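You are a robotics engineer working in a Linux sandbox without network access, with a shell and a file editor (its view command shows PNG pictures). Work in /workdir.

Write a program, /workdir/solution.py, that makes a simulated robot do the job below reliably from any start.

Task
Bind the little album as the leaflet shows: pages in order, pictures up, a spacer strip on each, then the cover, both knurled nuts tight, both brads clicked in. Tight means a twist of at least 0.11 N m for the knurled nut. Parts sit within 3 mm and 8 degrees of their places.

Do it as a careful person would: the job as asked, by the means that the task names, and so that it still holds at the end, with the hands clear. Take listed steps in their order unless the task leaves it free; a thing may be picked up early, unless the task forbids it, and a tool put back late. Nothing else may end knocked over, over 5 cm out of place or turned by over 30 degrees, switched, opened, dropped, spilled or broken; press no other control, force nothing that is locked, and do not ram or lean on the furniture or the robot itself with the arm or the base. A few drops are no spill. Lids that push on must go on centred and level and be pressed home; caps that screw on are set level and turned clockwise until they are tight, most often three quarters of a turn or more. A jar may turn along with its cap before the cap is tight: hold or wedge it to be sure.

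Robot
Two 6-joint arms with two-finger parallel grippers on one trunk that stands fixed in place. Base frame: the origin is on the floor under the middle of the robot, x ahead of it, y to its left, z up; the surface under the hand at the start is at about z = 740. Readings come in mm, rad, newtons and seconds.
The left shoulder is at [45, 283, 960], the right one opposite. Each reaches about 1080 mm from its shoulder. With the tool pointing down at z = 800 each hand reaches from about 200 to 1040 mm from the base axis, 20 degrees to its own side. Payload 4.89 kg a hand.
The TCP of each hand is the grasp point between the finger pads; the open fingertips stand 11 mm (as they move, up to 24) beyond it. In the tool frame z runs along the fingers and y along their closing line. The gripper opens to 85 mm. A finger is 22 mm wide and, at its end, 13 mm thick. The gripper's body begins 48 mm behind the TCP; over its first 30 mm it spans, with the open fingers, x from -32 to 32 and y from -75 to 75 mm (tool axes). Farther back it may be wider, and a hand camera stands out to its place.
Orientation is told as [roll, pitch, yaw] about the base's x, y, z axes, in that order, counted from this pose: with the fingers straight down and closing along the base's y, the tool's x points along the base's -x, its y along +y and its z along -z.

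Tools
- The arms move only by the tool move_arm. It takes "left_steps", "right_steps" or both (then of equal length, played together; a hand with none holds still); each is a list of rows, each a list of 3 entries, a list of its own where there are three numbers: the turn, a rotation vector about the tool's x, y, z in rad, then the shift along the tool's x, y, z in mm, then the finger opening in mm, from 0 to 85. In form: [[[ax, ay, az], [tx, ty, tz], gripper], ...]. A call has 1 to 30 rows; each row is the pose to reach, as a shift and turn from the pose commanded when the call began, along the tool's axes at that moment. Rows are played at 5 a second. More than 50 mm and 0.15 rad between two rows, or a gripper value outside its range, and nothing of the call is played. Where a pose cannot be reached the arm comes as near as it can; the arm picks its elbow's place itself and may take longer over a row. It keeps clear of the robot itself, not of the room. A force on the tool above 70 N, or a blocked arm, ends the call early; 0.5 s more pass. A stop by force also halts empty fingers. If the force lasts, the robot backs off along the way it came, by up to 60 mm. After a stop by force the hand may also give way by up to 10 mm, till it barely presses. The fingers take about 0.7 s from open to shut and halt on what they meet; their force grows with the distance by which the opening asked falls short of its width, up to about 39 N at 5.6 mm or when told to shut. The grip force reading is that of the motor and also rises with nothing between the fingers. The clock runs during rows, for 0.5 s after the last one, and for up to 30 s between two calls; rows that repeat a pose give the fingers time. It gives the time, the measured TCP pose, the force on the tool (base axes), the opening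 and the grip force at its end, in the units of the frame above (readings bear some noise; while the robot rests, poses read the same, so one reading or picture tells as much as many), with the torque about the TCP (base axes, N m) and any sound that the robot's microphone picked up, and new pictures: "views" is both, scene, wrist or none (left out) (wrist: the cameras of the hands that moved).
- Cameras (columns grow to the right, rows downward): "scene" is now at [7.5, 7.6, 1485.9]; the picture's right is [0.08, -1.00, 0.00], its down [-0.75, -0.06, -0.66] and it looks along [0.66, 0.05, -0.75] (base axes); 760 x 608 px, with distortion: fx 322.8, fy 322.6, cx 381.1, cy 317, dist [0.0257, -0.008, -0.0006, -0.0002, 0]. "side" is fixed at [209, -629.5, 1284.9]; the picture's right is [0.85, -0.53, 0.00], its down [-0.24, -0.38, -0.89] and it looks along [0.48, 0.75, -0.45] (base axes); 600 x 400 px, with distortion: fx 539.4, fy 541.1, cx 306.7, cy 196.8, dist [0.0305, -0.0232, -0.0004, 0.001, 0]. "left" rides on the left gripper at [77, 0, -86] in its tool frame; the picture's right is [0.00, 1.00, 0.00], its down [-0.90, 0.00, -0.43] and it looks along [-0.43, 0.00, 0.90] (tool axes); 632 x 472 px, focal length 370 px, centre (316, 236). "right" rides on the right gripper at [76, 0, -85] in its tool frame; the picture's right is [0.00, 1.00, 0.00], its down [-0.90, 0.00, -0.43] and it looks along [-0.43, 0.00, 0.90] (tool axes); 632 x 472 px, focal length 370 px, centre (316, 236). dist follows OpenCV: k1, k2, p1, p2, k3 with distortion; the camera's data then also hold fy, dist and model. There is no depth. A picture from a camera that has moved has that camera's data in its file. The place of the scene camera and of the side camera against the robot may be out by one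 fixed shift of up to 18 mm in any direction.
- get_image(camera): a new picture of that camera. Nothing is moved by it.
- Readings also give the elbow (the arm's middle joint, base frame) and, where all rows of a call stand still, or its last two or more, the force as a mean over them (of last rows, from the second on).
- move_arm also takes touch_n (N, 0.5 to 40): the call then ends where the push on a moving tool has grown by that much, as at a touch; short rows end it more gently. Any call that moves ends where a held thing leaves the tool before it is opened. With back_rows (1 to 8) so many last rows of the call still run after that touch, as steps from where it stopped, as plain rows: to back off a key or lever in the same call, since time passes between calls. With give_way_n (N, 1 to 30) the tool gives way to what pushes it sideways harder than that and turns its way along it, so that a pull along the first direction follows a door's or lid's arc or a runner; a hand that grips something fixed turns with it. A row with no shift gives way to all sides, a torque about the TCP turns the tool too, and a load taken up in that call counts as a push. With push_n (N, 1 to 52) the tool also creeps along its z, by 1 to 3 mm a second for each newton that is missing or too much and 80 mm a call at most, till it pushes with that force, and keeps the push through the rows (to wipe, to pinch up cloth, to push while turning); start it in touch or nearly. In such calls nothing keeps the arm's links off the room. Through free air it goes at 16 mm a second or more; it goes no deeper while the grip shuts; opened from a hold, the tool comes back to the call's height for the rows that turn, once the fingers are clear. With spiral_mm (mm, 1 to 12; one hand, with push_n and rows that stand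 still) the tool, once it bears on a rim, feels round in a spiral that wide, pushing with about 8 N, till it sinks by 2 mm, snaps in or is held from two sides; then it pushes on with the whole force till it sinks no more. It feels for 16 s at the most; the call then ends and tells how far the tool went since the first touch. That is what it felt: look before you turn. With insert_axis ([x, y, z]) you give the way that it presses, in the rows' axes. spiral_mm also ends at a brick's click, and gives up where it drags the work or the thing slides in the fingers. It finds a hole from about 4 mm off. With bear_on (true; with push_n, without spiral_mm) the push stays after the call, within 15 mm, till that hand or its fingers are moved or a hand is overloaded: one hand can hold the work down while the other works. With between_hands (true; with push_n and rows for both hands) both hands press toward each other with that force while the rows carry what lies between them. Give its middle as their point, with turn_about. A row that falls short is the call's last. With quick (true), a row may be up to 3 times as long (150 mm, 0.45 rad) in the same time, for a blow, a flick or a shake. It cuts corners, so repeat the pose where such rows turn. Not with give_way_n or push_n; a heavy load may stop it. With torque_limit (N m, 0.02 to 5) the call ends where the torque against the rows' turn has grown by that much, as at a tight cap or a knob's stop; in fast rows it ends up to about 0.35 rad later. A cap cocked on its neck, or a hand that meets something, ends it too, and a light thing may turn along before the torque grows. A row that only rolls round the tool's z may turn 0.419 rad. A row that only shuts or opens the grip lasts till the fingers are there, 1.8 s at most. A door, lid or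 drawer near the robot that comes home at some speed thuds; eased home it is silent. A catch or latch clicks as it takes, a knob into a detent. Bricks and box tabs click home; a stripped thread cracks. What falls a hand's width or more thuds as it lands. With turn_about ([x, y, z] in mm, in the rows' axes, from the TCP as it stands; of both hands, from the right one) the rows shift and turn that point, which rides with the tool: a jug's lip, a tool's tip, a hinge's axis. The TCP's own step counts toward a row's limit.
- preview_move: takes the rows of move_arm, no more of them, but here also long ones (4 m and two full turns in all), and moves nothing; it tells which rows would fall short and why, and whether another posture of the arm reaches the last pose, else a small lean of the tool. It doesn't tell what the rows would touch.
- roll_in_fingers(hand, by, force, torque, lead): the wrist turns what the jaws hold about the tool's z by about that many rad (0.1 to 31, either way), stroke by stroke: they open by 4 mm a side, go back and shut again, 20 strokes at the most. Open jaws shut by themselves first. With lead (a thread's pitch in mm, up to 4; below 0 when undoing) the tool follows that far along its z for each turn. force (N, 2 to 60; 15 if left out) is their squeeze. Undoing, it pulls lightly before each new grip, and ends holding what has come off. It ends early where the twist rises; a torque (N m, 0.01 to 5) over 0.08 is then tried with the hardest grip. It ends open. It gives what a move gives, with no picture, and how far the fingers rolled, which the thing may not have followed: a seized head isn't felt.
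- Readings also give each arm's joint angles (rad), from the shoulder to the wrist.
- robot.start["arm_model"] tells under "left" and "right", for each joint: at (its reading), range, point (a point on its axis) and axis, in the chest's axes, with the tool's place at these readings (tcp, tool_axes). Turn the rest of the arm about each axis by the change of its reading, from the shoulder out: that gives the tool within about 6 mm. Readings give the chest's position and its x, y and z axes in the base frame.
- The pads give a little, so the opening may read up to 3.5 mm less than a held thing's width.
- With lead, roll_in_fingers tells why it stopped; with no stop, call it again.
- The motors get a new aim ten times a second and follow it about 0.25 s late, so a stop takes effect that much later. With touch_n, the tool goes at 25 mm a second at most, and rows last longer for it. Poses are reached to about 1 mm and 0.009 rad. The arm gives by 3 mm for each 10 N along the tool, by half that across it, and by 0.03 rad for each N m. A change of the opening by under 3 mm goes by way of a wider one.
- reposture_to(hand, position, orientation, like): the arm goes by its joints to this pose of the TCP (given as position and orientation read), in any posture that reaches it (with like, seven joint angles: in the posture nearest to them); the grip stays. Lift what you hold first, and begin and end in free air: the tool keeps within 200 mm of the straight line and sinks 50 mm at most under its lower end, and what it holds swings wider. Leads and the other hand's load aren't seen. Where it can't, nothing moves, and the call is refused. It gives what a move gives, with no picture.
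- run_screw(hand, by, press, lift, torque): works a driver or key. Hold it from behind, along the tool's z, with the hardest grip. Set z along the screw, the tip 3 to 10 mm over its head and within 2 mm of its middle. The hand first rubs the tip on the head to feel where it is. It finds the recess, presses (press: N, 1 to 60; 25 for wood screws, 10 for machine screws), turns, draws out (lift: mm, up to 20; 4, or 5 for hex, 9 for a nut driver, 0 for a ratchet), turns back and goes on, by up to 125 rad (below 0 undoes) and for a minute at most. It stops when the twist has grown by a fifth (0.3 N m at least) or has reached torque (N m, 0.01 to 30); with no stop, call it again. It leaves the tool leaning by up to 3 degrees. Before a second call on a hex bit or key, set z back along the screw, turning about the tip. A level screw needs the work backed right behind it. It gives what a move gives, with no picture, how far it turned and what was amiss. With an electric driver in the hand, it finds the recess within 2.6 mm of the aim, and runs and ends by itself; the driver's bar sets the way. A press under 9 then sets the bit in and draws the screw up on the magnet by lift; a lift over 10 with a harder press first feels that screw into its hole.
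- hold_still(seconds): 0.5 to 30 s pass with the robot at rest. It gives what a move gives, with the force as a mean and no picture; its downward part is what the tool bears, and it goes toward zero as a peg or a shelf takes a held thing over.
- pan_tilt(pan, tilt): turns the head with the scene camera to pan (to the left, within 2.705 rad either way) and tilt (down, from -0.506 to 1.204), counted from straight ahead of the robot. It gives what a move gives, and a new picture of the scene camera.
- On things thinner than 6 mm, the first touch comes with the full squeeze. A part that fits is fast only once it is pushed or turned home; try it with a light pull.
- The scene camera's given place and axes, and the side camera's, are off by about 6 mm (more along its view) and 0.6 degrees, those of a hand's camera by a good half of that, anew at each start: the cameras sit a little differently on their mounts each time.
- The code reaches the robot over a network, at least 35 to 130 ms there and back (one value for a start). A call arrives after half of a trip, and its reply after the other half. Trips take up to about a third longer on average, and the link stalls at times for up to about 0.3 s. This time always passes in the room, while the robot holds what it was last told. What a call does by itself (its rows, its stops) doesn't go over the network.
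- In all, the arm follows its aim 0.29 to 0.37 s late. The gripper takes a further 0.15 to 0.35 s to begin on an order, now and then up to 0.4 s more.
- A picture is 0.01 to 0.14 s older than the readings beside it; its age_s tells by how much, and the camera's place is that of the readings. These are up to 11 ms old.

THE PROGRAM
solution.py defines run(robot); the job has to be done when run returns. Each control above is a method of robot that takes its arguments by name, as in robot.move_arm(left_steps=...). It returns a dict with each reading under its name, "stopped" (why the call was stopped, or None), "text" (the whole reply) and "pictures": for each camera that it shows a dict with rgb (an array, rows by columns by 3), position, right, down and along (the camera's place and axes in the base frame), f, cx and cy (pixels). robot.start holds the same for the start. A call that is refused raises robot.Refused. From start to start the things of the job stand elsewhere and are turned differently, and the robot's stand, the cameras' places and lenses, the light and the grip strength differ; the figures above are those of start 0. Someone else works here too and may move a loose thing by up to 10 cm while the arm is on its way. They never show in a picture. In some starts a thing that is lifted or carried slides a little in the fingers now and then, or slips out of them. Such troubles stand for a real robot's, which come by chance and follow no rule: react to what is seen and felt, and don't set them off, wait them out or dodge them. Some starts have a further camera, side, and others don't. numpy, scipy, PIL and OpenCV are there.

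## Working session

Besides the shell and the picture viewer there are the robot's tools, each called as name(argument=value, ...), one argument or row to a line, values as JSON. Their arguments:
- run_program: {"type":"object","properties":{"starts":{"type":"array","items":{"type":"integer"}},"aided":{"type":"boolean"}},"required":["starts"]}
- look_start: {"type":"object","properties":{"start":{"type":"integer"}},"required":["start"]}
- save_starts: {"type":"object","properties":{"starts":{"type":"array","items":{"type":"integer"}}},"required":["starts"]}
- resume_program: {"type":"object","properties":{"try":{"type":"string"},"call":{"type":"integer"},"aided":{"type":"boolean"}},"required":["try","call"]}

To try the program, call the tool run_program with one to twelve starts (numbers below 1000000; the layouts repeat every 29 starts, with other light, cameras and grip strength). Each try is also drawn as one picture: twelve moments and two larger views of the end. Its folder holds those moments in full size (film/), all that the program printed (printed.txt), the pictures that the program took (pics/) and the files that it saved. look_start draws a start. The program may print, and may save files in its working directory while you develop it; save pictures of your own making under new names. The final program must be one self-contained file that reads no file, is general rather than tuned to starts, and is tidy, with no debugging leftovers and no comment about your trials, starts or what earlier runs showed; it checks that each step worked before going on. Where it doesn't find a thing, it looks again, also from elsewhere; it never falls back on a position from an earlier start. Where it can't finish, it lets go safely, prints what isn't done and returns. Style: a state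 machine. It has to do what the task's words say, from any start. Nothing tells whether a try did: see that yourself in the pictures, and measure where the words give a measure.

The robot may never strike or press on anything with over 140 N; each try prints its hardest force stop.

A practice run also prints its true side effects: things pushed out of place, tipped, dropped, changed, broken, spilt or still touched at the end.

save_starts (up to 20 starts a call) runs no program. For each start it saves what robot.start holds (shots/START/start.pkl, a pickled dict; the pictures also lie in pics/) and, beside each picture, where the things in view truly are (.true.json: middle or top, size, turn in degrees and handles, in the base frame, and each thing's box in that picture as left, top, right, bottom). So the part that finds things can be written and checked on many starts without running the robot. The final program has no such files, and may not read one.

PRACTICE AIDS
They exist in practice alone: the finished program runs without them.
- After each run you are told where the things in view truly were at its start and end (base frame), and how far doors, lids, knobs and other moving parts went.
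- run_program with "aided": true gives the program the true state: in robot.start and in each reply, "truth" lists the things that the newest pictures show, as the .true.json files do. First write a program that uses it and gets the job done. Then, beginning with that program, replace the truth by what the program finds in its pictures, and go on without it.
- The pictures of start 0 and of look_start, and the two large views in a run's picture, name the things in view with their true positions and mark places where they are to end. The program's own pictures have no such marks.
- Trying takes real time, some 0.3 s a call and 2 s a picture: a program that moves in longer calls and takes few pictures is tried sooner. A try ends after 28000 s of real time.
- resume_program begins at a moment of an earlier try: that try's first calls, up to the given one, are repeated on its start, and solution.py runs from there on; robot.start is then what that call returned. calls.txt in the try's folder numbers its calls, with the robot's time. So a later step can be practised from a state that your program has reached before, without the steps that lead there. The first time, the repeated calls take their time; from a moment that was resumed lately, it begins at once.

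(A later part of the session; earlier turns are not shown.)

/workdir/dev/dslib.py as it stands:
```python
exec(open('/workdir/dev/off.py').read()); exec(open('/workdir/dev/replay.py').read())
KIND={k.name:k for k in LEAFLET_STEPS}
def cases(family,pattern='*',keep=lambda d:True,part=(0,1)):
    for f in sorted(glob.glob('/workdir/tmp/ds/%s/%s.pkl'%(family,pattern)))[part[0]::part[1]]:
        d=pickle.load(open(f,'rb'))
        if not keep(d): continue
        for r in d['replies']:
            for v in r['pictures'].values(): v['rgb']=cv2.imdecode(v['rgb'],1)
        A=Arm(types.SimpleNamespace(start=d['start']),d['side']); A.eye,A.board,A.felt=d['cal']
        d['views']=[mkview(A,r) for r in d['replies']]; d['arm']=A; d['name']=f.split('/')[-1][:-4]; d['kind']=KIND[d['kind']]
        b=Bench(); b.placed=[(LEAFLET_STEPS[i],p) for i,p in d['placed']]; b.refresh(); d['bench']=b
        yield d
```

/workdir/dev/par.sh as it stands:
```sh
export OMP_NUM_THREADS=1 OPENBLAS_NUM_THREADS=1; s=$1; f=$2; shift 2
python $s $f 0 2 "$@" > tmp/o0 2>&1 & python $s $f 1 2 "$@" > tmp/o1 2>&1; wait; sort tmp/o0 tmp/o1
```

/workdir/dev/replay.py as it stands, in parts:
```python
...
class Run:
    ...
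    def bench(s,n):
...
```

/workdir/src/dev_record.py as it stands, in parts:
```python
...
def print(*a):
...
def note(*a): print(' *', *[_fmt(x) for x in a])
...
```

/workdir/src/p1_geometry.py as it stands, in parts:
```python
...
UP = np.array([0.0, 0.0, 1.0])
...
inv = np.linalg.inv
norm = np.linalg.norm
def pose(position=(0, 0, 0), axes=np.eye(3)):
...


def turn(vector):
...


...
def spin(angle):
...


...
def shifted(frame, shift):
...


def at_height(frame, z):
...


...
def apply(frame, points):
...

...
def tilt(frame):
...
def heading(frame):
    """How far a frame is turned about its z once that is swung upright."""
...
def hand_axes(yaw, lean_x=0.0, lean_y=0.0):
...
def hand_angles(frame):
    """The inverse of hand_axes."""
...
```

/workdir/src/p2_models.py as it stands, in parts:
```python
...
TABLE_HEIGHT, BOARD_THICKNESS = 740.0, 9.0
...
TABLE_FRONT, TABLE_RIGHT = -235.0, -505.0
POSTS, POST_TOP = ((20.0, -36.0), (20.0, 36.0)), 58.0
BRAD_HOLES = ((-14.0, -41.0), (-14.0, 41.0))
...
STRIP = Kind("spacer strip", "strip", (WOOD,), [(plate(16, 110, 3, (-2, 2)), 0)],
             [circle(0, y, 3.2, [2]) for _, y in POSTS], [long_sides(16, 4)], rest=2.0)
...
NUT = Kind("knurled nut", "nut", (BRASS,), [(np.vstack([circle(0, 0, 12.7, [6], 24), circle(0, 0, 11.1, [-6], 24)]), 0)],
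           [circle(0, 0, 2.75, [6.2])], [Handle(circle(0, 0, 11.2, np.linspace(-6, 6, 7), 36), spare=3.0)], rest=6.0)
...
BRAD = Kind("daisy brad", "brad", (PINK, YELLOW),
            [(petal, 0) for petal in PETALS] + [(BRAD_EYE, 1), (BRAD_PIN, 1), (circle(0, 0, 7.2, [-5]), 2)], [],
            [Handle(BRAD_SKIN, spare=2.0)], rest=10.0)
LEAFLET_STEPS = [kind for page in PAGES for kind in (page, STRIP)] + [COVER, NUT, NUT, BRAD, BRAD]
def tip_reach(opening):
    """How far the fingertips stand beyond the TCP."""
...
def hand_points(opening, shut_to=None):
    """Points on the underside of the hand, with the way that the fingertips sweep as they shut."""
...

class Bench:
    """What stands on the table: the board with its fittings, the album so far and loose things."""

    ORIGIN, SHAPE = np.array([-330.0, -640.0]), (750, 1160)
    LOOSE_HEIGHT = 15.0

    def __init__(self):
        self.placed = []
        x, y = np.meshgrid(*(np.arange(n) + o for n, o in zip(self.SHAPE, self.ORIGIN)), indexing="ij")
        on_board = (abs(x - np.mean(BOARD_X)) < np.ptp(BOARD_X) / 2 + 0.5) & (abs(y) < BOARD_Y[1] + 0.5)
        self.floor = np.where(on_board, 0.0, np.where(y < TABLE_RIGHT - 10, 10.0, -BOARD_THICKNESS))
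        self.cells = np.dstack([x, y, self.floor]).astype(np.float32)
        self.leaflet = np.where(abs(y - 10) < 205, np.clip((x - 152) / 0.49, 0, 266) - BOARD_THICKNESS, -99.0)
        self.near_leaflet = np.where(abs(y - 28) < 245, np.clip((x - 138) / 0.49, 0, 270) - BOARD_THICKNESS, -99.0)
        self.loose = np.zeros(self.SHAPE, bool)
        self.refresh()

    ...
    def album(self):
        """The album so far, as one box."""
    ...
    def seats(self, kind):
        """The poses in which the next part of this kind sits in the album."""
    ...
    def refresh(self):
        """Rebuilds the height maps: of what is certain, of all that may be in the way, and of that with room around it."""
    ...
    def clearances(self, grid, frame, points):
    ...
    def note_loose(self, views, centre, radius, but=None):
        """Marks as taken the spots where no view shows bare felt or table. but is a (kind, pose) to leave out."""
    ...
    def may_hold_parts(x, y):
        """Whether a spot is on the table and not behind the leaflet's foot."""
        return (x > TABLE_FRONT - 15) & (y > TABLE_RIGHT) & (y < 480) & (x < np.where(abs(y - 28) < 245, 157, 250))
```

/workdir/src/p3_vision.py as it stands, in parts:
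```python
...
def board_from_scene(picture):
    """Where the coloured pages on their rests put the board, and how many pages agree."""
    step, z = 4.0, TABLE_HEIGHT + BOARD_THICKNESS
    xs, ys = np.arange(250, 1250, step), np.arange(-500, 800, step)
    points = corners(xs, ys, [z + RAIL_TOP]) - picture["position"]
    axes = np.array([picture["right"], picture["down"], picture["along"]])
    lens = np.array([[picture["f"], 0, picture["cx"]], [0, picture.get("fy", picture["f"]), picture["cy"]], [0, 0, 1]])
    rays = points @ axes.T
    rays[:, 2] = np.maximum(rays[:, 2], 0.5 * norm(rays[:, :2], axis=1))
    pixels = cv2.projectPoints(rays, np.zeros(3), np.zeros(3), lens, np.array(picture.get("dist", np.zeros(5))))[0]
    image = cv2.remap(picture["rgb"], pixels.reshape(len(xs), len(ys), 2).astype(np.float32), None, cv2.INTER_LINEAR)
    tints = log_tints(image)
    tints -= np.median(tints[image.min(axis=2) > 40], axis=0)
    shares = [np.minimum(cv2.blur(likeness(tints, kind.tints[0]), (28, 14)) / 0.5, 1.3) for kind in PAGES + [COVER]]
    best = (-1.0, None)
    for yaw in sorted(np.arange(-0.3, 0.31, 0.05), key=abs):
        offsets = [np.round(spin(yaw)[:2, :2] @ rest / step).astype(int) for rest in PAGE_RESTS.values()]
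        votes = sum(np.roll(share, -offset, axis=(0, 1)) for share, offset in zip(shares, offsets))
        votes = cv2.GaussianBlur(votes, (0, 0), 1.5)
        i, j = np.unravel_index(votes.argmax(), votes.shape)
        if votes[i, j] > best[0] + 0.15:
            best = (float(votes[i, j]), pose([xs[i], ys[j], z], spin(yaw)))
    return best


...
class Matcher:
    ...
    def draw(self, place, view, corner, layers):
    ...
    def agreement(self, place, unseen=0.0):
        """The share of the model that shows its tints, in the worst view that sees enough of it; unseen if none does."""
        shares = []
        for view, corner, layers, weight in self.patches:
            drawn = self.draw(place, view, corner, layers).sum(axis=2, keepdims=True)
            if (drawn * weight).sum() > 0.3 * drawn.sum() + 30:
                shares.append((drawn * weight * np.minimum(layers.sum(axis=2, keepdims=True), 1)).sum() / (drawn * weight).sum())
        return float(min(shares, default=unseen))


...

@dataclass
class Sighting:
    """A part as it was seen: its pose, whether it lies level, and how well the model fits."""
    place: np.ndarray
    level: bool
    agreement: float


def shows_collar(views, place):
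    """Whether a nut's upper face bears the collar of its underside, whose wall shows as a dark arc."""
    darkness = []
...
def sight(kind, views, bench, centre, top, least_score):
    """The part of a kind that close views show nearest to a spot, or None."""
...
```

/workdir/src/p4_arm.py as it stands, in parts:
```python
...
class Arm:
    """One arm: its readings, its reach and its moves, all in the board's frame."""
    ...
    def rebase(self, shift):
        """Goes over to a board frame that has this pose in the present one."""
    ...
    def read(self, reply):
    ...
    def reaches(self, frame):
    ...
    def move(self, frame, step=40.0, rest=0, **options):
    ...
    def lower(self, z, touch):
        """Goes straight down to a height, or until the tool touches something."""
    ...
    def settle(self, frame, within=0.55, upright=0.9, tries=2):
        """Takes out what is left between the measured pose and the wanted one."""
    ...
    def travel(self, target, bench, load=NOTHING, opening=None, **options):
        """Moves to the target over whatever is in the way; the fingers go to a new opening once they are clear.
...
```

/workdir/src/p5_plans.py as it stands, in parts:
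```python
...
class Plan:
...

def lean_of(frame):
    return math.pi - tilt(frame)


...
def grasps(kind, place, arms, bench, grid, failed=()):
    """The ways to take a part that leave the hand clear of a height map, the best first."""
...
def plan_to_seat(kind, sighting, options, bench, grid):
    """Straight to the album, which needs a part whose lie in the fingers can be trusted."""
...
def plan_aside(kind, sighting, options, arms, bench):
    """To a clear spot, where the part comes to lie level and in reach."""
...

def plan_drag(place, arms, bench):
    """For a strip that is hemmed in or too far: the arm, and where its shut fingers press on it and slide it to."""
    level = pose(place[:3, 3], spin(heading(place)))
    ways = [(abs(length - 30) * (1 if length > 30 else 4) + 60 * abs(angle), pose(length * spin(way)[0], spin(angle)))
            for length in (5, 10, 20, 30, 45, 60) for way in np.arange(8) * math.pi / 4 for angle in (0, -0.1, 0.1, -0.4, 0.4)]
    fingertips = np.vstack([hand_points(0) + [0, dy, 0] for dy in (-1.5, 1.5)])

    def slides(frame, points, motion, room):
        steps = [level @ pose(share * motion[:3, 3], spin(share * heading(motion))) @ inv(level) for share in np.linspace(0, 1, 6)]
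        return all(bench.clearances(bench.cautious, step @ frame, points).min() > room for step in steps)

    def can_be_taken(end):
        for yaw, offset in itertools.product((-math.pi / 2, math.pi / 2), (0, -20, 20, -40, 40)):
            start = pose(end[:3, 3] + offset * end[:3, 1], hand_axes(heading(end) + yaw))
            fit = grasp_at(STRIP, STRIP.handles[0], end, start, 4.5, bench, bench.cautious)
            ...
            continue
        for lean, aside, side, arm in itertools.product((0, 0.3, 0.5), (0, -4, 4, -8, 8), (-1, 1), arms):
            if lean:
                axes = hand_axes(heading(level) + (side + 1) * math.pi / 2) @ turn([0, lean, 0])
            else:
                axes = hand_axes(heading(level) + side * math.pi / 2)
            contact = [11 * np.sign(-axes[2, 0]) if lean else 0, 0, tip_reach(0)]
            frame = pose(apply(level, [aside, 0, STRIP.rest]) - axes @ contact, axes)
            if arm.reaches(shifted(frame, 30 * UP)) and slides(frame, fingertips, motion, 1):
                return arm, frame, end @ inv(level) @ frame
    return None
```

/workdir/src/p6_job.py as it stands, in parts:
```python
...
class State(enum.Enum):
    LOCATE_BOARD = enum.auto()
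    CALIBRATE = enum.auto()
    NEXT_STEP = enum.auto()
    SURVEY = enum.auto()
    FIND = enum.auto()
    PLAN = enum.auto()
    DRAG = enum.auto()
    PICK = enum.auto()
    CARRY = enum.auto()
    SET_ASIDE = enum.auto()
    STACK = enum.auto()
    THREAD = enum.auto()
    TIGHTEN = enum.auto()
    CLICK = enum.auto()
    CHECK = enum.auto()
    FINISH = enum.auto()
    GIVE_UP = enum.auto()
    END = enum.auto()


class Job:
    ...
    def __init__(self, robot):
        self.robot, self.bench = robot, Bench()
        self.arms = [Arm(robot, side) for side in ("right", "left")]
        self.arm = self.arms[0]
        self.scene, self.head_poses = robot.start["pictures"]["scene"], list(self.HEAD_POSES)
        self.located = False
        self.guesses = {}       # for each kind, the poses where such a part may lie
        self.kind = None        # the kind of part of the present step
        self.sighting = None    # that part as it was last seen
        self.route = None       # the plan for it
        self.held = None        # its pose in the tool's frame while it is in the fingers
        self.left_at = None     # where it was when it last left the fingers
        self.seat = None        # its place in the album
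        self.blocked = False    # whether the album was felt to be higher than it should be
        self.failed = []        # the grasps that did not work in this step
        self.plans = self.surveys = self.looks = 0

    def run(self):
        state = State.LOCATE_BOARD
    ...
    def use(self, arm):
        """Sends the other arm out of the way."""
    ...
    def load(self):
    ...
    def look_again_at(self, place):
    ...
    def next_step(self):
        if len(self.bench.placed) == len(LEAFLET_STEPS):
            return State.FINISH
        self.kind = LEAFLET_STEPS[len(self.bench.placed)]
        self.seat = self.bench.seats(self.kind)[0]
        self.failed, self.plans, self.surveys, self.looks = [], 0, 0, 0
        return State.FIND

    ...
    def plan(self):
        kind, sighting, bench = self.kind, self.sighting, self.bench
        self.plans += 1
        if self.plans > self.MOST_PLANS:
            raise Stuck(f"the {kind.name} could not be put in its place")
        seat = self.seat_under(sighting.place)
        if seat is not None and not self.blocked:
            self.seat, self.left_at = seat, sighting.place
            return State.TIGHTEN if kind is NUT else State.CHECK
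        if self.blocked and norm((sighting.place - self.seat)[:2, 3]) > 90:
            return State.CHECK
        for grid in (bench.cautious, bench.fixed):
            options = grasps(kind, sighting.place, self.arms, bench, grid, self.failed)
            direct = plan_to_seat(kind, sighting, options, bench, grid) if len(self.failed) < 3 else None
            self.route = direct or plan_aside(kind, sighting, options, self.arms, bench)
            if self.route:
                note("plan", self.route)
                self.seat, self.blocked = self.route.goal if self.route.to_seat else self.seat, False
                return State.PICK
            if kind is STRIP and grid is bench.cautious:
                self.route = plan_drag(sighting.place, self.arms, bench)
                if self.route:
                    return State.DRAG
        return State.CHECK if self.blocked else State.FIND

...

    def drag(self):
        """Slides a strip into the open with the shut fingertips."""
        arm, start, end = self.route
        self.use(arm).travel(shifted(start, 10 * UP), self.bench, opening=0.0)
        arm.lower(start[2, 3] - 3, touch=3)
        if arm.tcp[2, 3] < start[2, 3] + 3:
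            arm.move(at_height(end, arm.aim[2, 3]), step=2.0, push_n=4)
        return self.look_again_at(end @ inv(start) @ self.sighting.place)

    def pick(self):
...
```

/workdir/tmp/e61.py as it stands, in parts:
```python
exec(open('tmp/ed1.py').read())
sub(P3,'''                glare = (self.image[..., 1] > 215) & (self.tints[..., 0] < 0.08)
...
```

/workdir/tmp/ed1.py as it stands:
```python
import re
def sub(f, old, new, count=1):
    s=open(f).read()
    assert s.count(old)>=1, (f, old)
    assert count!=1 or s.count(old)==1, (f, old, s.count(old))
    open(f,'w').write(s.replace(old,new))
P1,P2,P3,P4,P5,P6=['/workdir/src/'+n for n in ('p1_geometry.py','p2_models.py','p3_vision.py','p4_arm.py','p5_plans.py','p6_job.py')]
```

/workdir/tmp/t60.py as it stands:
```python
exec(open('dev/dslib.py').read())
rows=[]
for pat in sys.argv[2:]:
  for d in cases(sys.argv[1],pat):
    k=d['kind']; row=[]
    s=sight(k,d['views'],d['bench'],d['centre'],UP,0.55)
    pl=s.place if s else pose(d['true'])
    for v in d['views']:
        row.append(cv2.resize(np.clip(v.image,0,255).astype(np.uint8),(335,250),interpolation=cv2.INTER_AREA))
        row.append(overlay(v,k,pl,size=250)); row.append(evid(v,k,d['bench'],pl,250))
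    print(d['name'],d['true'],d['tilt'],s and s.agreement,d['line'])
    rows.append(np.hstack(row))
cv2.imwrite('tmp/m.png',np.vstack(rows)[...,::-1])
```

```bash
cd /workdir; ls tmp/ds/strip | grep "027_start69\|027_start62"| tr '\n' ' '; python tmp/t60.py strip 027_start69_0337 027_start69_0347 027_start69_0138 027_start62_0144 027_start62_0152
```

```text
027_start62_0044.pkl 027_start62_0056.pkl 027_start62_0069.pkl 027_start62_0071.pkl 027_start62_0073.pkl 027_start62_0079.pkl 027_start62_0085.pkl 027_start62_0125.pkl 027_start62_0142.pkl 027_start62_0144.pkl 027_start62_0151.pkl 027_start62_0153.pkl 027_start62_0159.pkl 027_start62_0161.pkl 027_start62_0168.pkl 027_start62_0170.pkl 027_start62_0176.pkl 027_start62_0178.pkl 027_start62_0185.pkl 027_start62_0187.pkl 027_start62_0193.pkl 027_start62_0195.pkl 027_start62_0202.pkl 027_start62_0205.pkl 027_start62_0211.pkl 027_start62_0213.pkl 027_start62_0220.pkl 027_start62_0259.pkl 027_start62_0268.pkl 027_start62_0279.pkl 027_start62_0320.pkl 027_start62_0331.pkl 027_start62_0391.pkl 027_start62_0403.pkl 027_start69_0071.pkl 027_start69_0122.pkl 027_start69_0138.pkl 027_start69_0140.pkl 027_start69_0142.pkl 027_start69_0180.pkl 027_start69_0234.pkl 027_start69_0244.pkl 027_start69_0261.pkl 027_start69_0263.pkl 027_start69_0273.pkl 027_start69_0315.pkl 027_start69_0325.pkl 027_start69_0327.pkl 027_start69_0337.pkl 027_start69_0347.pkl 027_start69_0357.pkl 027_start69_0337 [-37.86   4.05   9.8 ] 49 0.0  * seen spacer strip at [-38.86   3.57  10.75] yaw 0.10 tilt 0.95 level False agr 0.00

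027_start69_0347 [-37.86   4.05   9.8 ] 49 0.0  * seen spacer strip at [-38.58   3.49  10.11] yaw 0.10 tilt 0.92 level False agr 0.00

027_start69_0138 [-37.86   3.05   9.8 ] 46 0.9690336585044861  * seen spacer strip at [-37.92   3.36   9.82] yaw 0.08 tilt 0.82 level False agr 0.97

027_start62_0144 [42.2 -9.7  4.9] 23 0.962934672832489  * seen spacer strip at [ 43.63 -10.39   6.7 ] yaw -0.01 tilt 0.00 level True agr 0.96
```

View /workdir/tmp/m.png

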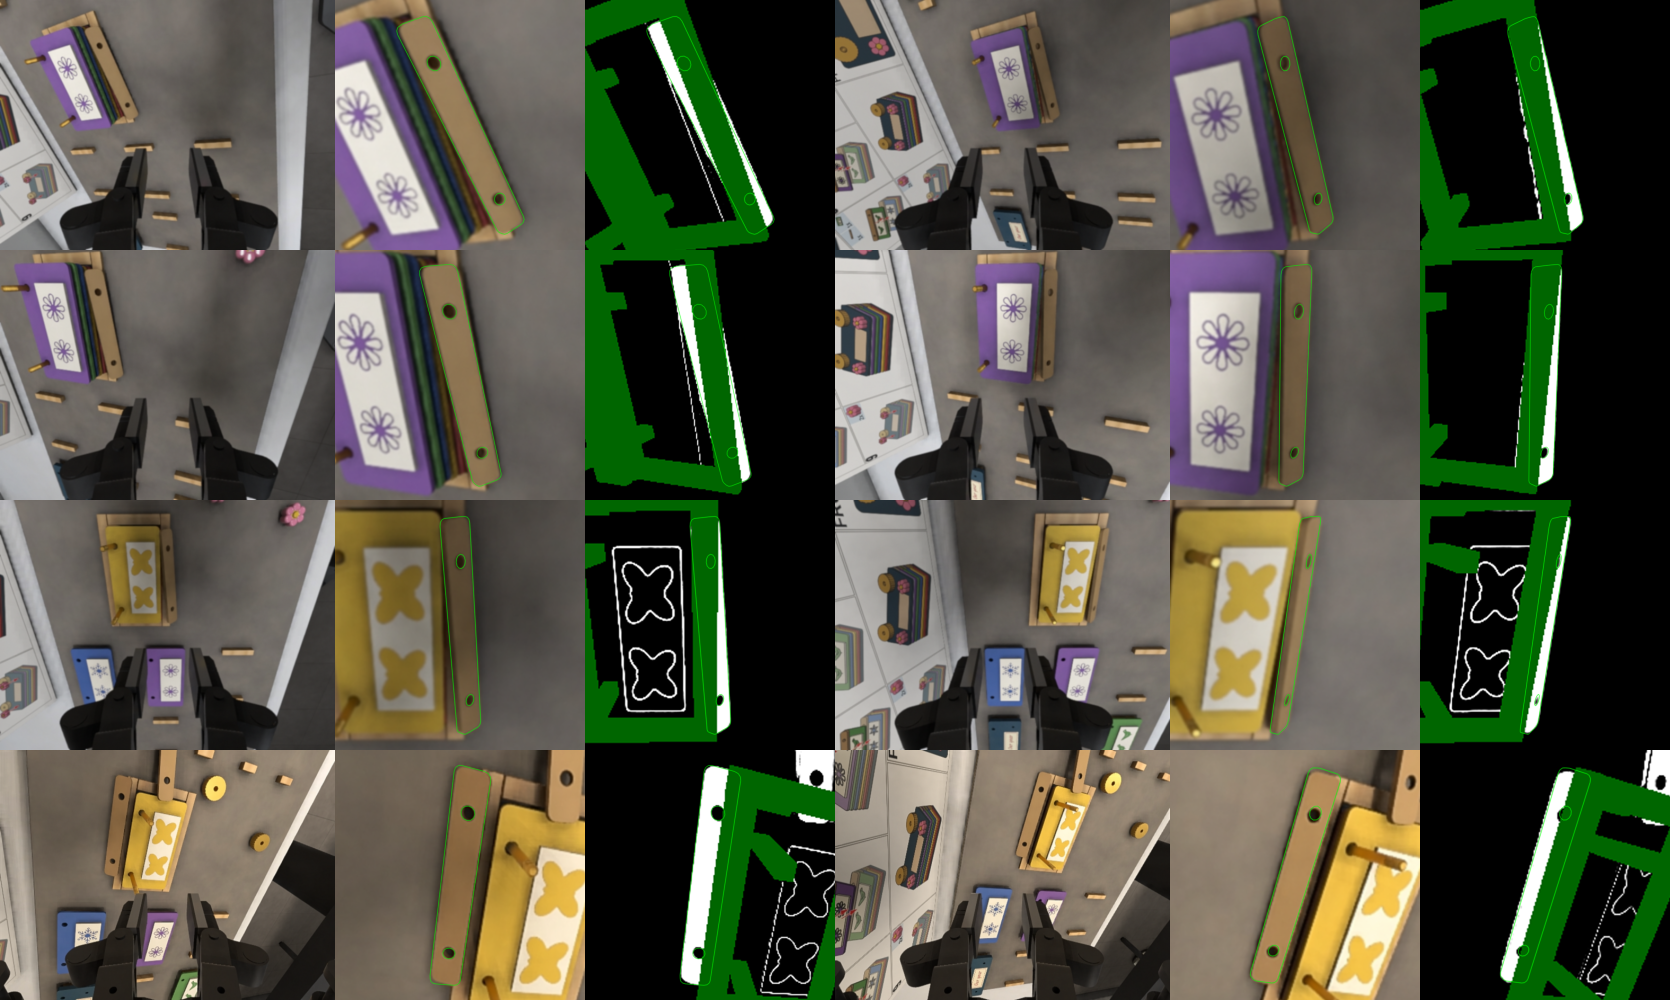

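```bash
cd /workdir; cat > tmp/e62.py <<'EOF'
exec(open('tmp/ed1.py').read())
sub(P3,'''        """The share of the model that shows its tints, in the worst view that sees enough of it; unseen if none does."""
        shares = []
        for view, corner, layers, weight in self.patches:
            drawn = self.draw(place, view, corner, layers).sum(axis=2, keepdims=True)
            if (drawn * weight).sum() > 0.3 * drawn.sum() + 30:
                shares.append((drawn * weight * np.minimum(layers.sum(axis=2, keepdims=True), 1)).sum() / (drawn * weight).sum())
        return float(min(shares, default=unseen))
''','''        """The share of the model that shows its tints, in the worst of the views that see it well.

        If none does, the best view counts; if that sees hardly any of it, the answer is unseen."""
        results = [(0.12, unseen)]
        for view, corner, layers, weight in self.patches:
            drawn = self.draw(place, view, corner, layers).sum(axis=2, keepdims=True)
            seen, tinted = (drawn * weight).sum(), (drawn * weight * np.minimum(layers.sum(axis=2, keepdims=True), 1)).sum()
            results.append(((seen - 30) / (drawn.sum() + 1), tinted / (seen + 1e-6)))
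        return float(min((share for visible, share in results if visible > 0.3), default=max(results)[1]))
''')
sub(P5,'''def lean_of(frame):''','''@dataclass
class Shove:
    """The way of the shut fingers as they slide a part: dragging it by its top, or pushing it from behind."""
    arm: Arm
    start: np.ndarray
    end: np.ndarray
    drags: bool


def lean_of(frame):''')
sub(P5,'''def plan_drag(place, arms, bench):
    """For a strip that is hemmed in or too far: the arm, and where its shut fingers press on it and slide it to."""
    level = pose(place[:3, 3], spin(heading(place)))
    ways = [(abs(length - 30) * (1 if length > 30 else 4) + 60 * abs(angle), pose(length * spin(way)[0], spin(angle)))
            for length in (5, 10, 20, 30, 45, 60) for way in np.arange(8) * math.pi / 4 for angle in (0, -0.1, 0.1, -0.4, 0.4)]
    fingertips = np.vstack([hand_points(0) + [0, dy, 0] for dy in (-1.5, 1.5)])
''','''def plan_drag(kind, place, arms, bench):
    """Drags a strip that is hemmed in or too far to where it can be taken."""
    if kind is not STRIP:
        return None
    level = pose(place[:3, 3], spin(heading(place)))
    ways = [(abs(length - 30) * (1 if length > 30 else 4) + 60 * abs(angle), pose(length * spin(way)[0], spin(angle)))
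            for length in (5, 10, 20, 30, 45, 60) for way in np.arange(8) * math.pi / 4 for angle in (0, -0.1, 0.1, -0.4, 0.4)]
''')
sub(P5,'''slides(frame, fingertips, motion, 1):
                return arm, frame, end @ inv(level) @ frame
    return None
''','''slides(frame, SHUT_HAND, motion, 1):
                return Shove(arm, frame, end @ inv(level) @ frame, True)
    return None


def plan_push(kind, place, arms, bench):
    """Pushes a part that is hemmed in along a free lane to where it can be taken."""
    def room_along(frame, points, shift):
        shares = np.linspace(0, 1, math.ceil(norm(shift) / 4) + 1)
        return min(bench.clearances(bench.cautious, shifted(frame, share * shift), points).min() for share in shares)

    def shove(lane, length):
        body, shift = apply(inv(lane) @ place, kind.points), (length + 5) * lane[:3, 0]
        for aside, quarter, arm in itertools.product((0, -4, 4, -8, 8), (1, -1, 0, 2), arms):
            ahead = body[abs(body[:, 1] - aside) < 7.5]
            if len(ahead) < 6:
                continue
            rear = ahead[ahead[:, 0] < ahead[:, 0].min() + 8]
            start = lane @ pose([rear[:, 0].min() - 16, aside, rear[:, 2].min() + tip_reach(0)], hand_axes(quarter * math.pi / 2))
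            lift = max(0.0, 0.9 - room_along(start, SHUT_HAND, shift))
            start = shifted(start, lift * UP)
            if lift < np.ptp(rear[:, 2]) - 2.2 and all(arm.reaches(shifted(start, 30 * UP + k * shift)) for k in (0, 1)):
                return Shove(arm, start, shifted(start, shift), False)
        return None

    ways = np.r_[heading(place) + np.arange(4 * kind.flat) * math.pi / 2, np.arange(8) * math.pi / 4]
    for length, way in itertools.product((35, 50, 20, 70), ways):
        lane = pose([*place[:2, 3], 0], spin(way))
        end = shifted(place, length * lane[:3, 0])
        if end[0, 3] > TABLE_FRONT + 25 and room_along(place, kind.skin * [0.7, 0.95, 0.5], length * lane[:3, 0]) > -1:
            route = shove(lane, length)
            if route and grasps(kind, end, arms, bench, bench.cautious):
                return route
    return None
''')
sub(P2,'''class Bench:
''','''SHUT_HAND = np.vstack([hand_points(0) + [0, dy, 0] for dy in (-1.5, 1.5)])


class Bench:
''')
sub(P6,"    DRAG = enum.auto()","    SHOVE = enum.auto()")
sub(P6,'''            if kind is STRIP and grid is bench.cautious:
                self.route = plan_drag(sighting.place, self.arms, bench)
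                if self.route:
                    return State.DRAG
''','''            for planner in self.shove_planners if grid is bench.cautious else ():
                self.route = planner(kind, sighting.place, self.arms, bench)
                if self.route:
                    note("shove", self.route.drags, self.route.start[:3, 3], hand_angles(self.route.start), self.route.end[:3, 3])
                    self.shove_planners.reverse()
                    return State.SHOVE
''')
sub(P6,'''    def drag(self):
        """Slides a strip into the open with the shut fingertips."""
        arm, start, end = self.route
        self.use(arm).travel(shifted(start, 10 * UP), self.bench, opening=0.0)
        arm.lower(start[2, 3] - 3, touch=3)
        if arm.tcp[2, 3] < start[2, 3] + 3:
            arm.move(at_height(end, arm.aim[2, 3]), step=2.0, push_n=4)
        return self.look_again_at(end @ inv(start) @ self.sighting.place)
''','''    def shove(self):
        """Slides a part into the open with the shut fingertips."""
        start, end, drags = self.route.start, self.route.end, self.route.drags
        arm, place = self.use(self.route.arm), self.sighting.place
        above = at_height(start, apply(place, self.kind.points)[:, 2].max() + tip_reach(0) + 10)
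        arm.travel(above, self.bench, opening=0.0)
        arm.settle(above, within=0.9, tries=1)
        arm.lower(start[2, 3] - 3 * drags, touch=3)
        if arm.tcp[2, 3] > start[2, 3] + 3:
            return self.look_again_at(place)
        if drags:
            arm.move(at_height(end, arm.aim[2, 3]), step=2.0, push_n=4)
        else:
            arm.settle(start, within=0.9, upright=0.45)
            arm.move(shifted(arm.aim, (end - start)[:3, 3]), step=4.0, touch_n=4)
        return self.look_again_at(shifted(place, (arm.tcp - start)[:3, 3] * [1, 1, 0]))
''')
sub(P6,'''        self.plans = self.surveys = self.looks = 0

''','''        self.shove_planners = []
        self.plans = self.surveys = self.looks = 0

''')
sub(P6,'''        self.failed, self.plans, self.surveys, self.looks = [], 0, 0, 0
''','''        self.failed, self.shove_planners = [], [plan_drag, plan_push]
        self.plans = self.surveys = self.looks = 0
''')
EOF
python tmp/e62.py; cat tmp/t9.py | head -50; cat dev/brief.py
```

```text
# planner on the true layouts
exec(open('/workdir/dev/off.py').read())
import json
KIND={k.name:k for k in LEAFLET_STEPS}
for s in [int(a) for a in sys.argv[1:]] or range(29):
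    st=pickle.load(open(f'shots/{s}/start.pkl','rb')); T={}
    for f in glob.glob(f'shots/{s}/pics/*.true.json'):
        for t in json.load(open(f))['things']:
            if t['name'] in KIND: T[t['name'],tuple(t['centre'])]=t
    B=np.array([t for t in T.values() if t['name']=='purple page'][0]['centre'])+[32,-152,-12.]
    arms=[Arm(types.SimpleNamespace(start=st),x) for x in('right','left')]
    for a in arms: a.rebase(pose(B))
    bench=Bench(); parts=[]
    for t in T.values():
        k=KIND[t['name']]; P=pose(np.array(t['centre'])-B,spin(math.radians(t['yaw']+90)))
        if t['tilt']<2: P[2,3]=bench.support(k,P)+k.rest
        parts.append([k,P,t['tilt']])
    out=[]; t0=time.time()
    for k in LEAFLET_STEPS:
        p=min([p for p in parts if p[0] is k],key=lambda p:norm(p[1][:2,3])); parts=[q for q in parts if q is not p]
        m=np.zeros(bench.SHAPE,np.uint8)
        for q in parts: cv2.fillConvexPoly(m,cv2.convexHull(np.round(apply(q[1],q[0].points)[:,1::-1]-bench.ORIGIN[::-1]).astype(np.int32)),1)
        bench.loose=cv2.dilate(m,np.ones((3,3)))>0; bench.refresh(); P=p[1]; txt=''
        if p[2]>=2: txt='~'; P[2,3]=bench.support(k,P)+k.rest
        if True:
          for it in range(4):
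            for a in arms: a.aim=pose([-200,a.sign*440,220],hand_axes(0))
            a=arms[int(P[1,3]>70)]; a.aim=a.viewpoint(P[:3,3],210,0)
            S=Sighting(P,p[2]<2 or it>0,1); R=None
            for grid in(bench.cautious,bench.fixed):
                o=grasps(k,P,arms,bench,grid); R=plan_to_seat(k,S,o,bench,grid) or plan_aside(k,S,o,arms,bench)
                if R: break
                if k is STRIP and grid is bench.cautious:
                    R=plan_drag(P,arms,bench)
                    if R: break
                txt+='!'
            if R is None: txt+='NONE%s'%P[:2,3]; break
            if isinstance(R,tuple): P2=R[2]@inv(R[1])@P; txt+='drag%s>'%np.round(P2[:2,3]-P[:2,3]); P=P2; continue
            g=R.grasp; h=inv(g.frame)@P
            txt+=g.arm.side[0].upper()+('o%.0f'%h[0,3] if abs(h[0,3])>1 and not lean_of(g.frame)>0.01 else '')+('l%.1f'%lean_of(g.frame) if lean_of(g.frame)>0.01 else '')+('n' if g.opening-g.width<8 else '')+('p' if k is BRAD and g.width>20 else '')
            if R.to_seat: break
            txt+='>%d,%d>'%tuple(R.goal[:2,3]); P=levelled(R.goal,k.rest)
        out.append(k.name[0 if k.flat else -3]+':'+txt)
        bench.placed.append((k,R.goal if isinstance(R,Plan) and R.to_seat else bench.seats(k)[0]))
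    print(s,B[:2],' '.join(out),'%.0fs'%(time.time()-t0),flush=True)
# one line per step of a run: the states it went through, with what is worth noting
import sys,re
for run in sys.argv[1:]:
    print('==',run); line=''; 
    AB=dict(FIND='F',PLAN='',PICK='P',CARRY='C',STACK='St',CHECK='K',SET_ASIDE='ASIDE',DRAG='DRAG',SURVEY='SURVEY',THREAD='Th',TIGHTEN='Ti',CLICK='Cl',LOCATE_BOARD='LOC',CALIBRATE='CAL',FINISH='FIN',GIVE_UP='GIVEUP')
    for l in open('/workdir/runs/'+run+'/log.txt'):
        w=l.split()
        if not w: continue
        if w[0]=='NEXT_STEP': print(line); line=w[-1]+' '
        elif w[0] in AB:
            if not line.split()[1:] and len(w)>2: line+=w[1][:6]+': '
            line+=AB[w[0]]+' ' if AB[w[0]] else ''
        elif l.startswith('   #'):
            if 'spiral_mm' in l: line+='@'
            if 'left the tool' in l: line+='LOST'+w[0]+' '
            m=re.search(r"heard: ([a-z ,]+)",l)
            if m: line+='<'+m.group(1)+w[0]+'> '
            if 'fell short' in l or 'falls short' in l or 'could not' in l: line+='SHORT'+w[0]+' '
        elif l.startswith(' * check'): line+='(%s) '%re.sub(r'\s+',' ',l.split(' ',5)[5].strip())
        elif l.startswith(' * board'):
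            v=[float(x) for x in re.search(r'\[(.*)\]',l).group(1).split()]
            if abs(v[0])+abs(v[1])>0.9: line+='B%.1f,%.1f '%(v[0],v[1])
        elif l.startswith(' * seen') and 'False' in l: line+='~%s '%re.search(r'tilt (\S+)',l).group(1)
        elif l.startswith(('Stopped','Traceback','The album','cpu')): line+=l.strip()+' '
    print(line)
```

```bash
cd /workdir; sed -i "s/DRAG='DRAG',/DRAG='DRAG',SHOVE='',/; s/        elif l.startswith(' \* check')/        elif l.startswith(' * shove'): line+='DRAG ' if 'True' in l else 'PUSH '\n&/" dev/brief.py; cat > tmp/t62.py <<'EOF'
exec(open('dev/dslib.py').read())
import os
for fam,pat in (('strip','027_start69_0337'),('strip','027_start69_0138'),('strip','027_start62_0144'),('strip','027_start62_0205'),('nut','027_start86_04[3-6]*'),('brad','027_start63_05[5-9]*')):
  for d in cases(fam,pat):
    k=d['kind']; b=d['bench']
    s=sight(k,d['views'],b,d['centre'],UP,0.55)
    if s is None: continue
    R=Run(d['run']); arms=[R.arm(d['ns'][1],x) for x in ('right','left')]
    b.note_loose(d['views'],d['centre'],110,but=(k,s.place))
    t0=time.time(); g=grasps(k,s.place,arms,b,b.cautious); t1=time.time()
    out=[]
    for f in (plan_drag,plan_push):
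        r=f(k,s.place,arms,b); out.append(r and (r.arm.side,r.start[:3,3]-[0,0,tip_reach(0)],hand_angles(r.start),(r.end-r.start)[:2,3]))
    print(d['name'],s.place[:3,3],'tilt %.2f agr %.2f'%(tilt(s.place),s.agreement),len(g),'%.1fs %.1fs'%(t1-t0,time.time()-t1)); print('    ',out)
EOF
python tmp/t62.py
```

```text
027_start69_0337 [-39.09   3.67  11.18] tilt 0.97 agr 0.96 0 0.4s 0.5s
     [('right', array([-47.05,   2.84,  13.18]), array([-1.47,  0.  ,  0.  ]), array([-18.89, -23.3 ])), ('right', array([-39.65, -67.92,   9.3 ]), array([0.1, 0. , 0. ]), array([-4.16, 39.78]))]
027_start69_0138 [-37.92   3.36   9.82] tilt 0.82 agr 0.97 0 0.3s 0.5s
     [('right', array([-45.89,   2.69,  11.82]), array([-1.49,  0.  ,  0.  ]), array([-19.35, -22.93])), ('right', array([-39.89, -68.17,   5.6 ]), array([0.08, 0.  , 0.  ]), array([-3.37, 39.86]))]
027_start62_0144 [ 43.63 -10.39   6.7 ] tilt 0.00 agr 0.96 0 0.3s 0.4s
     [('right', array([ 43.63, -10.39,   8.7 ]), array([-1.58,  0.  ,  0.  ]), array([30.  , -0.15])), ('right', array([ 43.27, -81.39,   5.6 ]), array([-0.01,  0.  ,  0.  ]), array([ 0.2, 40. ]))]
027_start62_0205 [46.6  -9.64  2.  ] tilt 0.00 agr 0.97 0 0.2s 0.4s
     [('right', array([54.6 , -9.64,  4.  ]), array([-1.57,  0.  ,  0.  ]), array([30.  , -0.02])), ('right', array([ 50.56, -80.64,   0.9 ]), array([-0.,  0.,  0.]), array([ 0.02, 40.  ]))]
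027_start86_0433 [  9.05 -74.07  12.16] tilt 1.43 agr 0.85 0 0.1s 0.4s
     [None, ('right', array([ 32.83, -74.07,  15.9 ]), array([-1.57,  0.  ,  0.  ]), array([-55.,   0.]))]
027_start86_0443 [  8.68 -74.55  13.1 ] tilt 1.56 agr 0.78 0 0.1s 0.4s
     [None, ('right', array([ 31.16, -74.55,  15.9 ]), array([-1.57,  0.  ,  0.  ]), array([-55.,   0.]))]
027_start86_0453 [  8.89 -73.87  10.9 ] tilt 1.56 agr 0.68 0 0.1s 0.5s
     [None, ('right', array([ 31.32, -73.87,  15.9 ]), array([-1.57,  0.  ,  0.  ]), array([-55.,   0.]))]
027_start86_0463 [  8.81 -74.2   12.04] tilt 1.45 agr 0.86 0 0.2s 0.6s
     [None, ('right', array([ 32.33, -74.2 ,  15.9 ]), array([-1.57,  0.  ,  0.  ]), array([-55.,   0.]))]
027_start63_0556 [ 51.77 -33.47   7.16] tilt 0.51 agr 0.93 0 0.2s 0.7s
     [None, ('right', array([55.77, -6.42,  0.9 ]), array([-0.,  0.,  0.]), array([ -0., -40.]))]
027_start63_0558 [ 50.06 -33.59   9.36] tilt 0.57 agr 0.95 0 0.3s 0.9s
     [None, ('right', array([54.06, -6.48,  0.9 ]), array([-0.,  0.,  0.]), array([ -0., -40.]))]
027_start63_0560 [ 166.73 -209.84   18.99] tilt 1.45 agr 0.90 0 0.1s 0.1s
     [None, None]
027_start63_0570 [ 50.7  -33.84   9.31] tilt 0.52 agr 0.93 0 0.2s 0.5s
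     [None, ('right', array([54.7, -6.7,  0.9]), array([-0.,  0.,  0.]), array([ -0., -40.]))]
027_start63_0572 [ 167.9  -209.39   14.57] tilt 0.32 agr 0.82 0 0.3s 0.0s
     [None, None]
027_start63_0582 [ 50.18 -33.9   10.19] tilt 0.54 agr 0.95 0 0.4s 0.9s
     [None, ('right', array([54.18, -6.75,  0.91]), array([-0.,  0.,  0.]), array([ -0., -40.]))]
027_start63_0584 [ 170.3  -208.8     2.84] tilt 0.28 agr 0.84 0 0.3s 0.0s
     [None, None]
027_start63_0595 [ 50.2  -33.52   9.85] tilt 0.57 agr 0.97 0 0.4s 1.0s
     [None, ('right', array([54.2 , -6.44,  0.9 ]), array([-0.,  0.,  0.]), array([ -0., -40.]))]
```

```bash
cd /workdir; python dev/rec.py runs/027_start63 2 0.9 - 560 561 584 585
```

```text
(no output)
```

View /workdir/tmp/m.png

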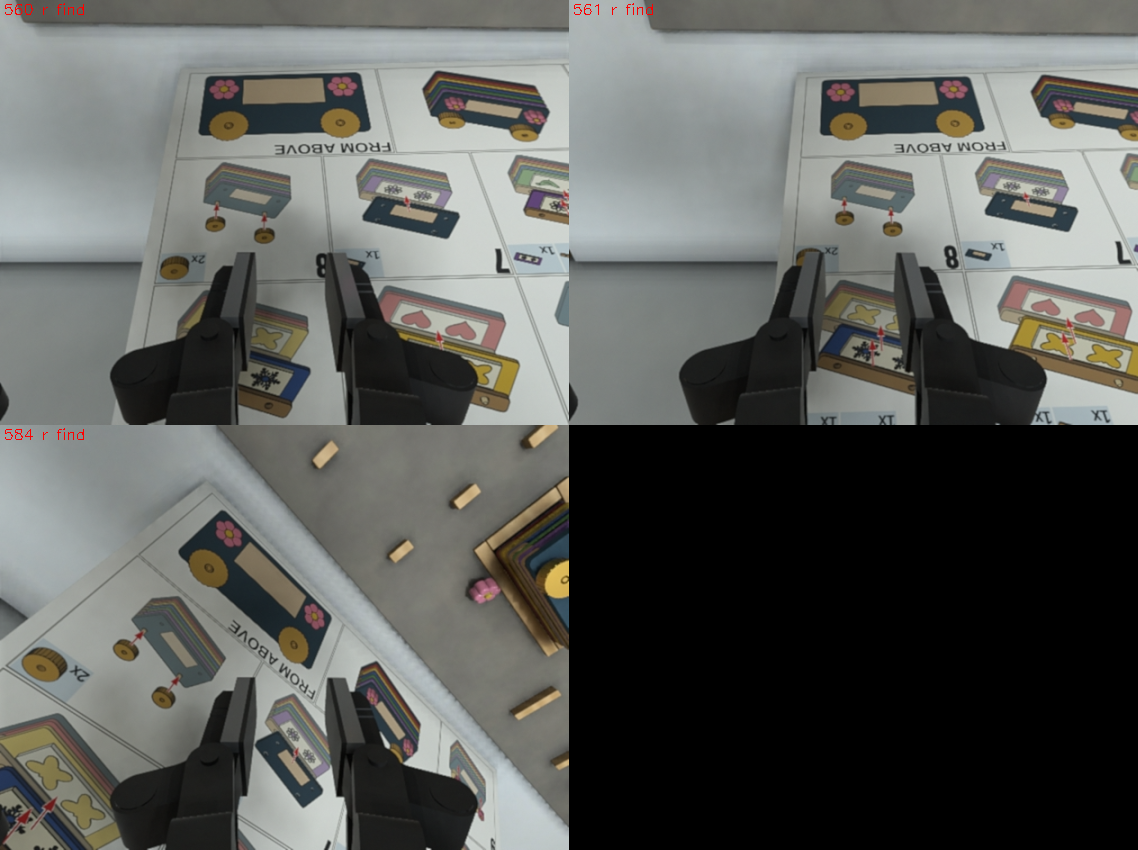

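```bash
cd /workdir; cat > tmp/t63.py <<'EOF'
import json,glob,pickle,numpy as np
names={}
for s in range(29):
    T={}
    for f in glob.glob(f'shots/{s}/pics/*.true.json'):
        for t in json.load(open(f))['things']: T[t['name']]=t
    B=np.array(T['purple page']['centre'])+[32,-152,-12.]
    print(s,B,[(n,(np.array(t.get('centre') or t.get('top'))-B).round().tolist(),t.get('size'),t.get('yaw')) for n,t in T.items() if not n.endswith(('page','strip','nut','brad','cover','board','shirt'))])
EOF
python tmp/t63.py
```

```text
0 [733. 105. 749.] []
1 [833. -95. 749.] []
2 [833.   5. 749.] []
3 [733.  55. 749.] []
4 [633. -95. 749.] []
5 [733.   5. 749.] []
6 [683.  55. 749.] []
7 [633.   5. 749.] []
8 [833. 105. 749.] []
9 [733.   5. 749.] []
10 [733.   5. 749.] []
11 [683.   5. 749.] []
12 [683. -45. 749.] []
13 [733. 105. 749.] []
14 [683. -95. 749.] []
15 [633. -95. 749.] []
16 [683.  55. 749.] []
17 [683. -95. 749.] []
18 [783. -95. 749.] []
19 [783. -45. 749.] []
20 [733.   5. 749.] []
21 [633. -45. 749.] []
22 [833.  55. 749.] []
23 [683.   5. 749.] []
24 [833. -95. 749.] []
25 [733. 105. 749.] []
26 [833. 105. 749.] []
27 [833.  55. 749.] []
28 [733.  55. 749.] []
```

```bash
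cd /workdir; cat > tmp/t64.py <<'EOF'
exec(open('dev/off.py').read())
import json
ims=[]
for s in range(29):
    st=pickle.load(open(f'shots/{s}/start.pkl','rb')); p=st['pictures']['scene']
    v,board=board_from_scene(p)
    # leaflet plane, unrolled
    hs,ys=np.arange(300,-30,-3.),np.arange(400,-400,-3.)
    pts=np.array([[[152+0.44*h,y,-9+0.9*h] for y in ys] for h in hs])
    P=apply(board,pts.reshape(-1,3))-p['position']; axes=np.array([p['right'],p['down'],p['along']])
    lens=np.array([[p['f'],0,p['cx']],[0,p['fy'],p['cy']],[0,0,1]])
    px=cv2.projectPoints(P@axes.T,np.zeros(3),np.zeros(3),lens,np.array(p['dist']))[0].reshape(len(hs),len(ys),2).astype(np.float32)
    im=cv2.remap(p['rgb'],px,None,cv2.INTER_LINEAR)
    for y in (-217,273): cv2.line(im,(int((400-y)/3),0),(int((400-y)/3),200),(255,0,0),1)
    cv2.putText(im,str(s),(2,14),0,0.5,(255,0,0),1); ims.append(im)
ims.append(ims[0]*0)
cv2.imwrite('tmp/m.png',np.vstack([np.hstack(ims[k:k+5]) for k in range(0,30,5)])[...,::-1])
EOF
python tmp/t64.py
```

```text
(no output)
```

View /workdir/tmp/m.png

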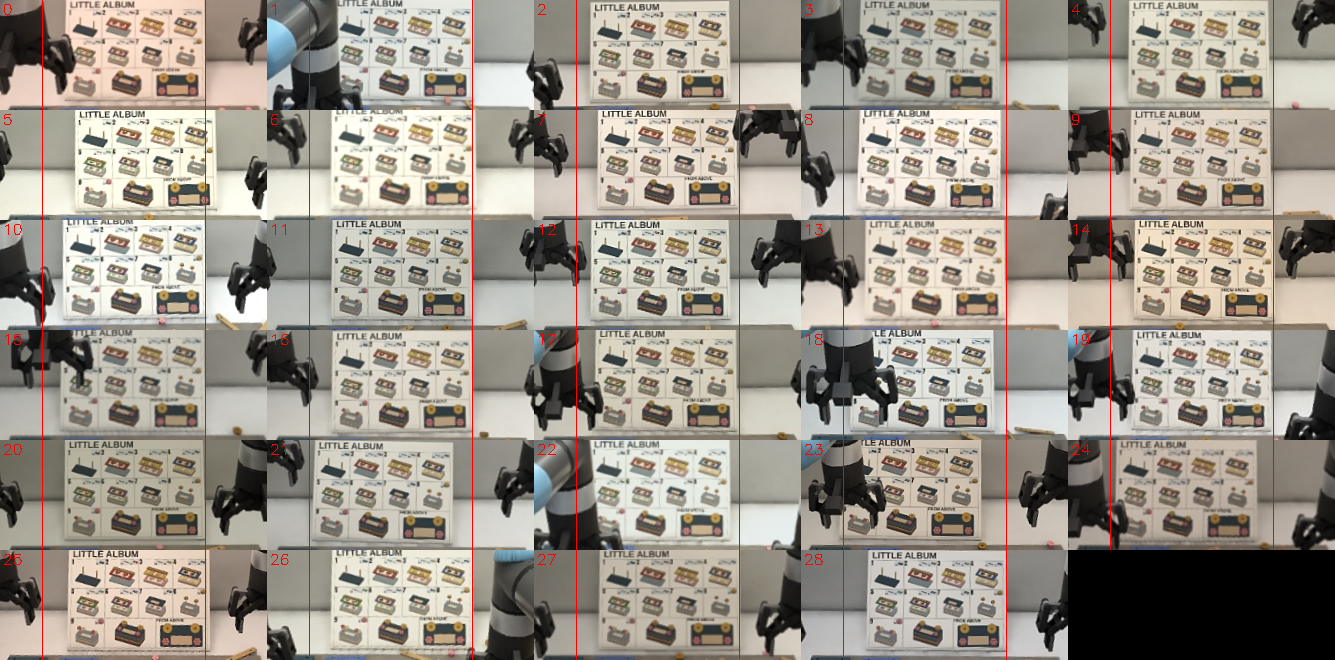

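```bash
cd /workdir; cat > tmp/e63.py <<'EOF'
exec(open('tmp/ed1.py').read())
sub(P2,'''        self.leaflet = np.where(abs(y - 10) < 205, np.clip((x - 152) / 0.49, 0, 266) - BOARD_THICKNESS, -99.0)
        self.near_leaflet = np.where(abs(y - 28) < 245, np.clip((x - 138) / 0.49, 0, 270) - BOARD_THICKNESS, -99.0)
''','''        self.leaflet, self.near_leaflet = (
            np.where(abs(y) < half, np.clip((x - foot) / LEAFLET_SLOPE, 0, LEAFLET_HEIGHT) - BOARD_THICKNESS, -99.0)
            for foot, half in (LEAFLET, LEAFLET_ZONE))
''')
sub(P2,'''np.where(abs(y - 28) < 245, 157, 250))''','''np.where(abs(y) < LEAFLET_ZONE[1], LEAFLET[0] + 5, 250))''')
sub(P2,'''POSTS, POST_TOP =''','''# The leaflet leans back behind the board: its foot and half its width, and the same for all of where it may stand.
LEAFLET, LEAFLET_ZONE, LEAFLET_SLOPE, LEAFLET_HEIGHT = (152.0, 205.0), (138.0, 268.0), 0.49, 270.0
POSTS, POST_TOP =''')
EOF
python tmp/e63.py
cat > tmp/t65.py <<'EOF'
# sweep of resting poses beside the album: which have no plan?
exec(open('/workdir/dev/off.py').read())
fam=sys.argv[1]; part=int(sys.argv[2]); rng=np.random.default_rng(part+7)
N=int(sys.argv[4]) if len(sys.argv)>4 else 100
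def settle(kind,P,bench):
    c=bench.clearances(bench.fixed,P,kind.points if not kind.flat else np.vstack([kind.skin,kind.skin*[0,1,1],kind.skin*[.5,1,1],kind.skin*[-.5,1,1]]))
    return shifted(P,-UP*c.min())
stat={}
for it in range(N):
    s=rng.choice([0,1,4,8,15,22,7]); st=pickle.load(open(f'shots/{s}/start.pkl','rb')); B=board_from_scene(st['pictures']['scene'])[1] if 0 else pose({0:[733,105,749],1:[833,-95,749],4:[633,-95,749],8:[833,105,749],15:[633,-95,749],22:[833,55,749],7:[633,5,749]}[s])
    arms=[Arm(types.SimpleNamespace(start=st),x) for x in('right','left')]
    for a in arms: a.rebase(B); a.aim=pose([-200,a.sign*440,220],hand_axes(0))
    idx=rng.choice([i for i,k in enumerate(LEAFLET_STEPS) if k.family==fam]); kind=LEAFLET_STEPS[idx]
    bench=Bench()
    for k in LEAFLET_STEPS[:idx]: bench.placed.append((k,bench.seats(k)[0]))
    bench.refresh()
    while True:
        xy=rng.uniform([-75,-125],[75,125])
        if kind is NUT: R=spin(rng.uniform(0,7))@turn([rng.choice([0,math.pi/2,math.pi/2,math.pi,0.25]),0,0])
        elif kind is BRAD: R=spin(rng.uniform(0,7))@turn([rng.choice([0,0.53,0.53,math.pi/2,2.9]),0,0])@spin(rng.uniform(0,7))
        else: R=spin(rng.choice([0,0,0,math.pi/2])+rng.normal(0,0.15))@turn([0,rng.choice([0,0,0.35,-0.35,0.9,-0.9,1.57] if kind is STRIP else [0,0,.1,-.1,.5,-.5,.9,-.9]),0])
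        P=settle(kind,pose([*xy,0],R),bench); low=apply(P,kind.points)[:,2].min()
        top=bench.album()[5]
        if low<5.2 or (not kind.flat and abs(low-top)<0.5 and abs(xy[0])<25 and abs(xy[1])<52): break
    S=Sighting(P,tilt(P)<0.01,1); res='NONE'
    for grid in(bench.cautious,bench.fixed):
        o=grasps(kind,P,arms,bench,grid)
        if plan_to_seat(kind,S,o,bench,grid): res='seat'; break
        if plan_aside(kind,S,o,arms,bench): res='aside'; break
        if grid is bench.cautious:
            r='drag'*bool(plan_drag(kind,P,arms,bench))+'push'*bool(plan_push(kind,P,arms,bench))
            if r: res=r; break
    stat[res]=stat.get(res,0)+1
    if res in('NONE','drag'): print(res,kind.name,'layout',s,'step',idx,P[:3,3],'z axis',P[:3,2],'y axis',P[:3,1],len(o),flush=True)
print(stat)
EOF
for f in nut brad; do sh dev/par.sh tmp/t65.py $f 200; done
```

```text
NONE knurled nut layout 22 step 12 [ 42.98 -11.9   10.7 ] z axis [ 0. -0. -1.] y axis [ 0.95 -0.33  0.  ] 0
NONE knurled nut layout 22 step 12 [ 54.35 -51.77  12.7 ] z axis [-0.83 -0.56  0.  ] y axis [0. 0. 1.] 0
{'aside': 146, 'push': 18, 'seat': 36}
{'seat': 29, 'aside': 151, 'push': 18, 'NONE': 2}
Still running in the background as job /tmp/bash_jobs.1000/33b132cebf0e (pid 5173).
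```

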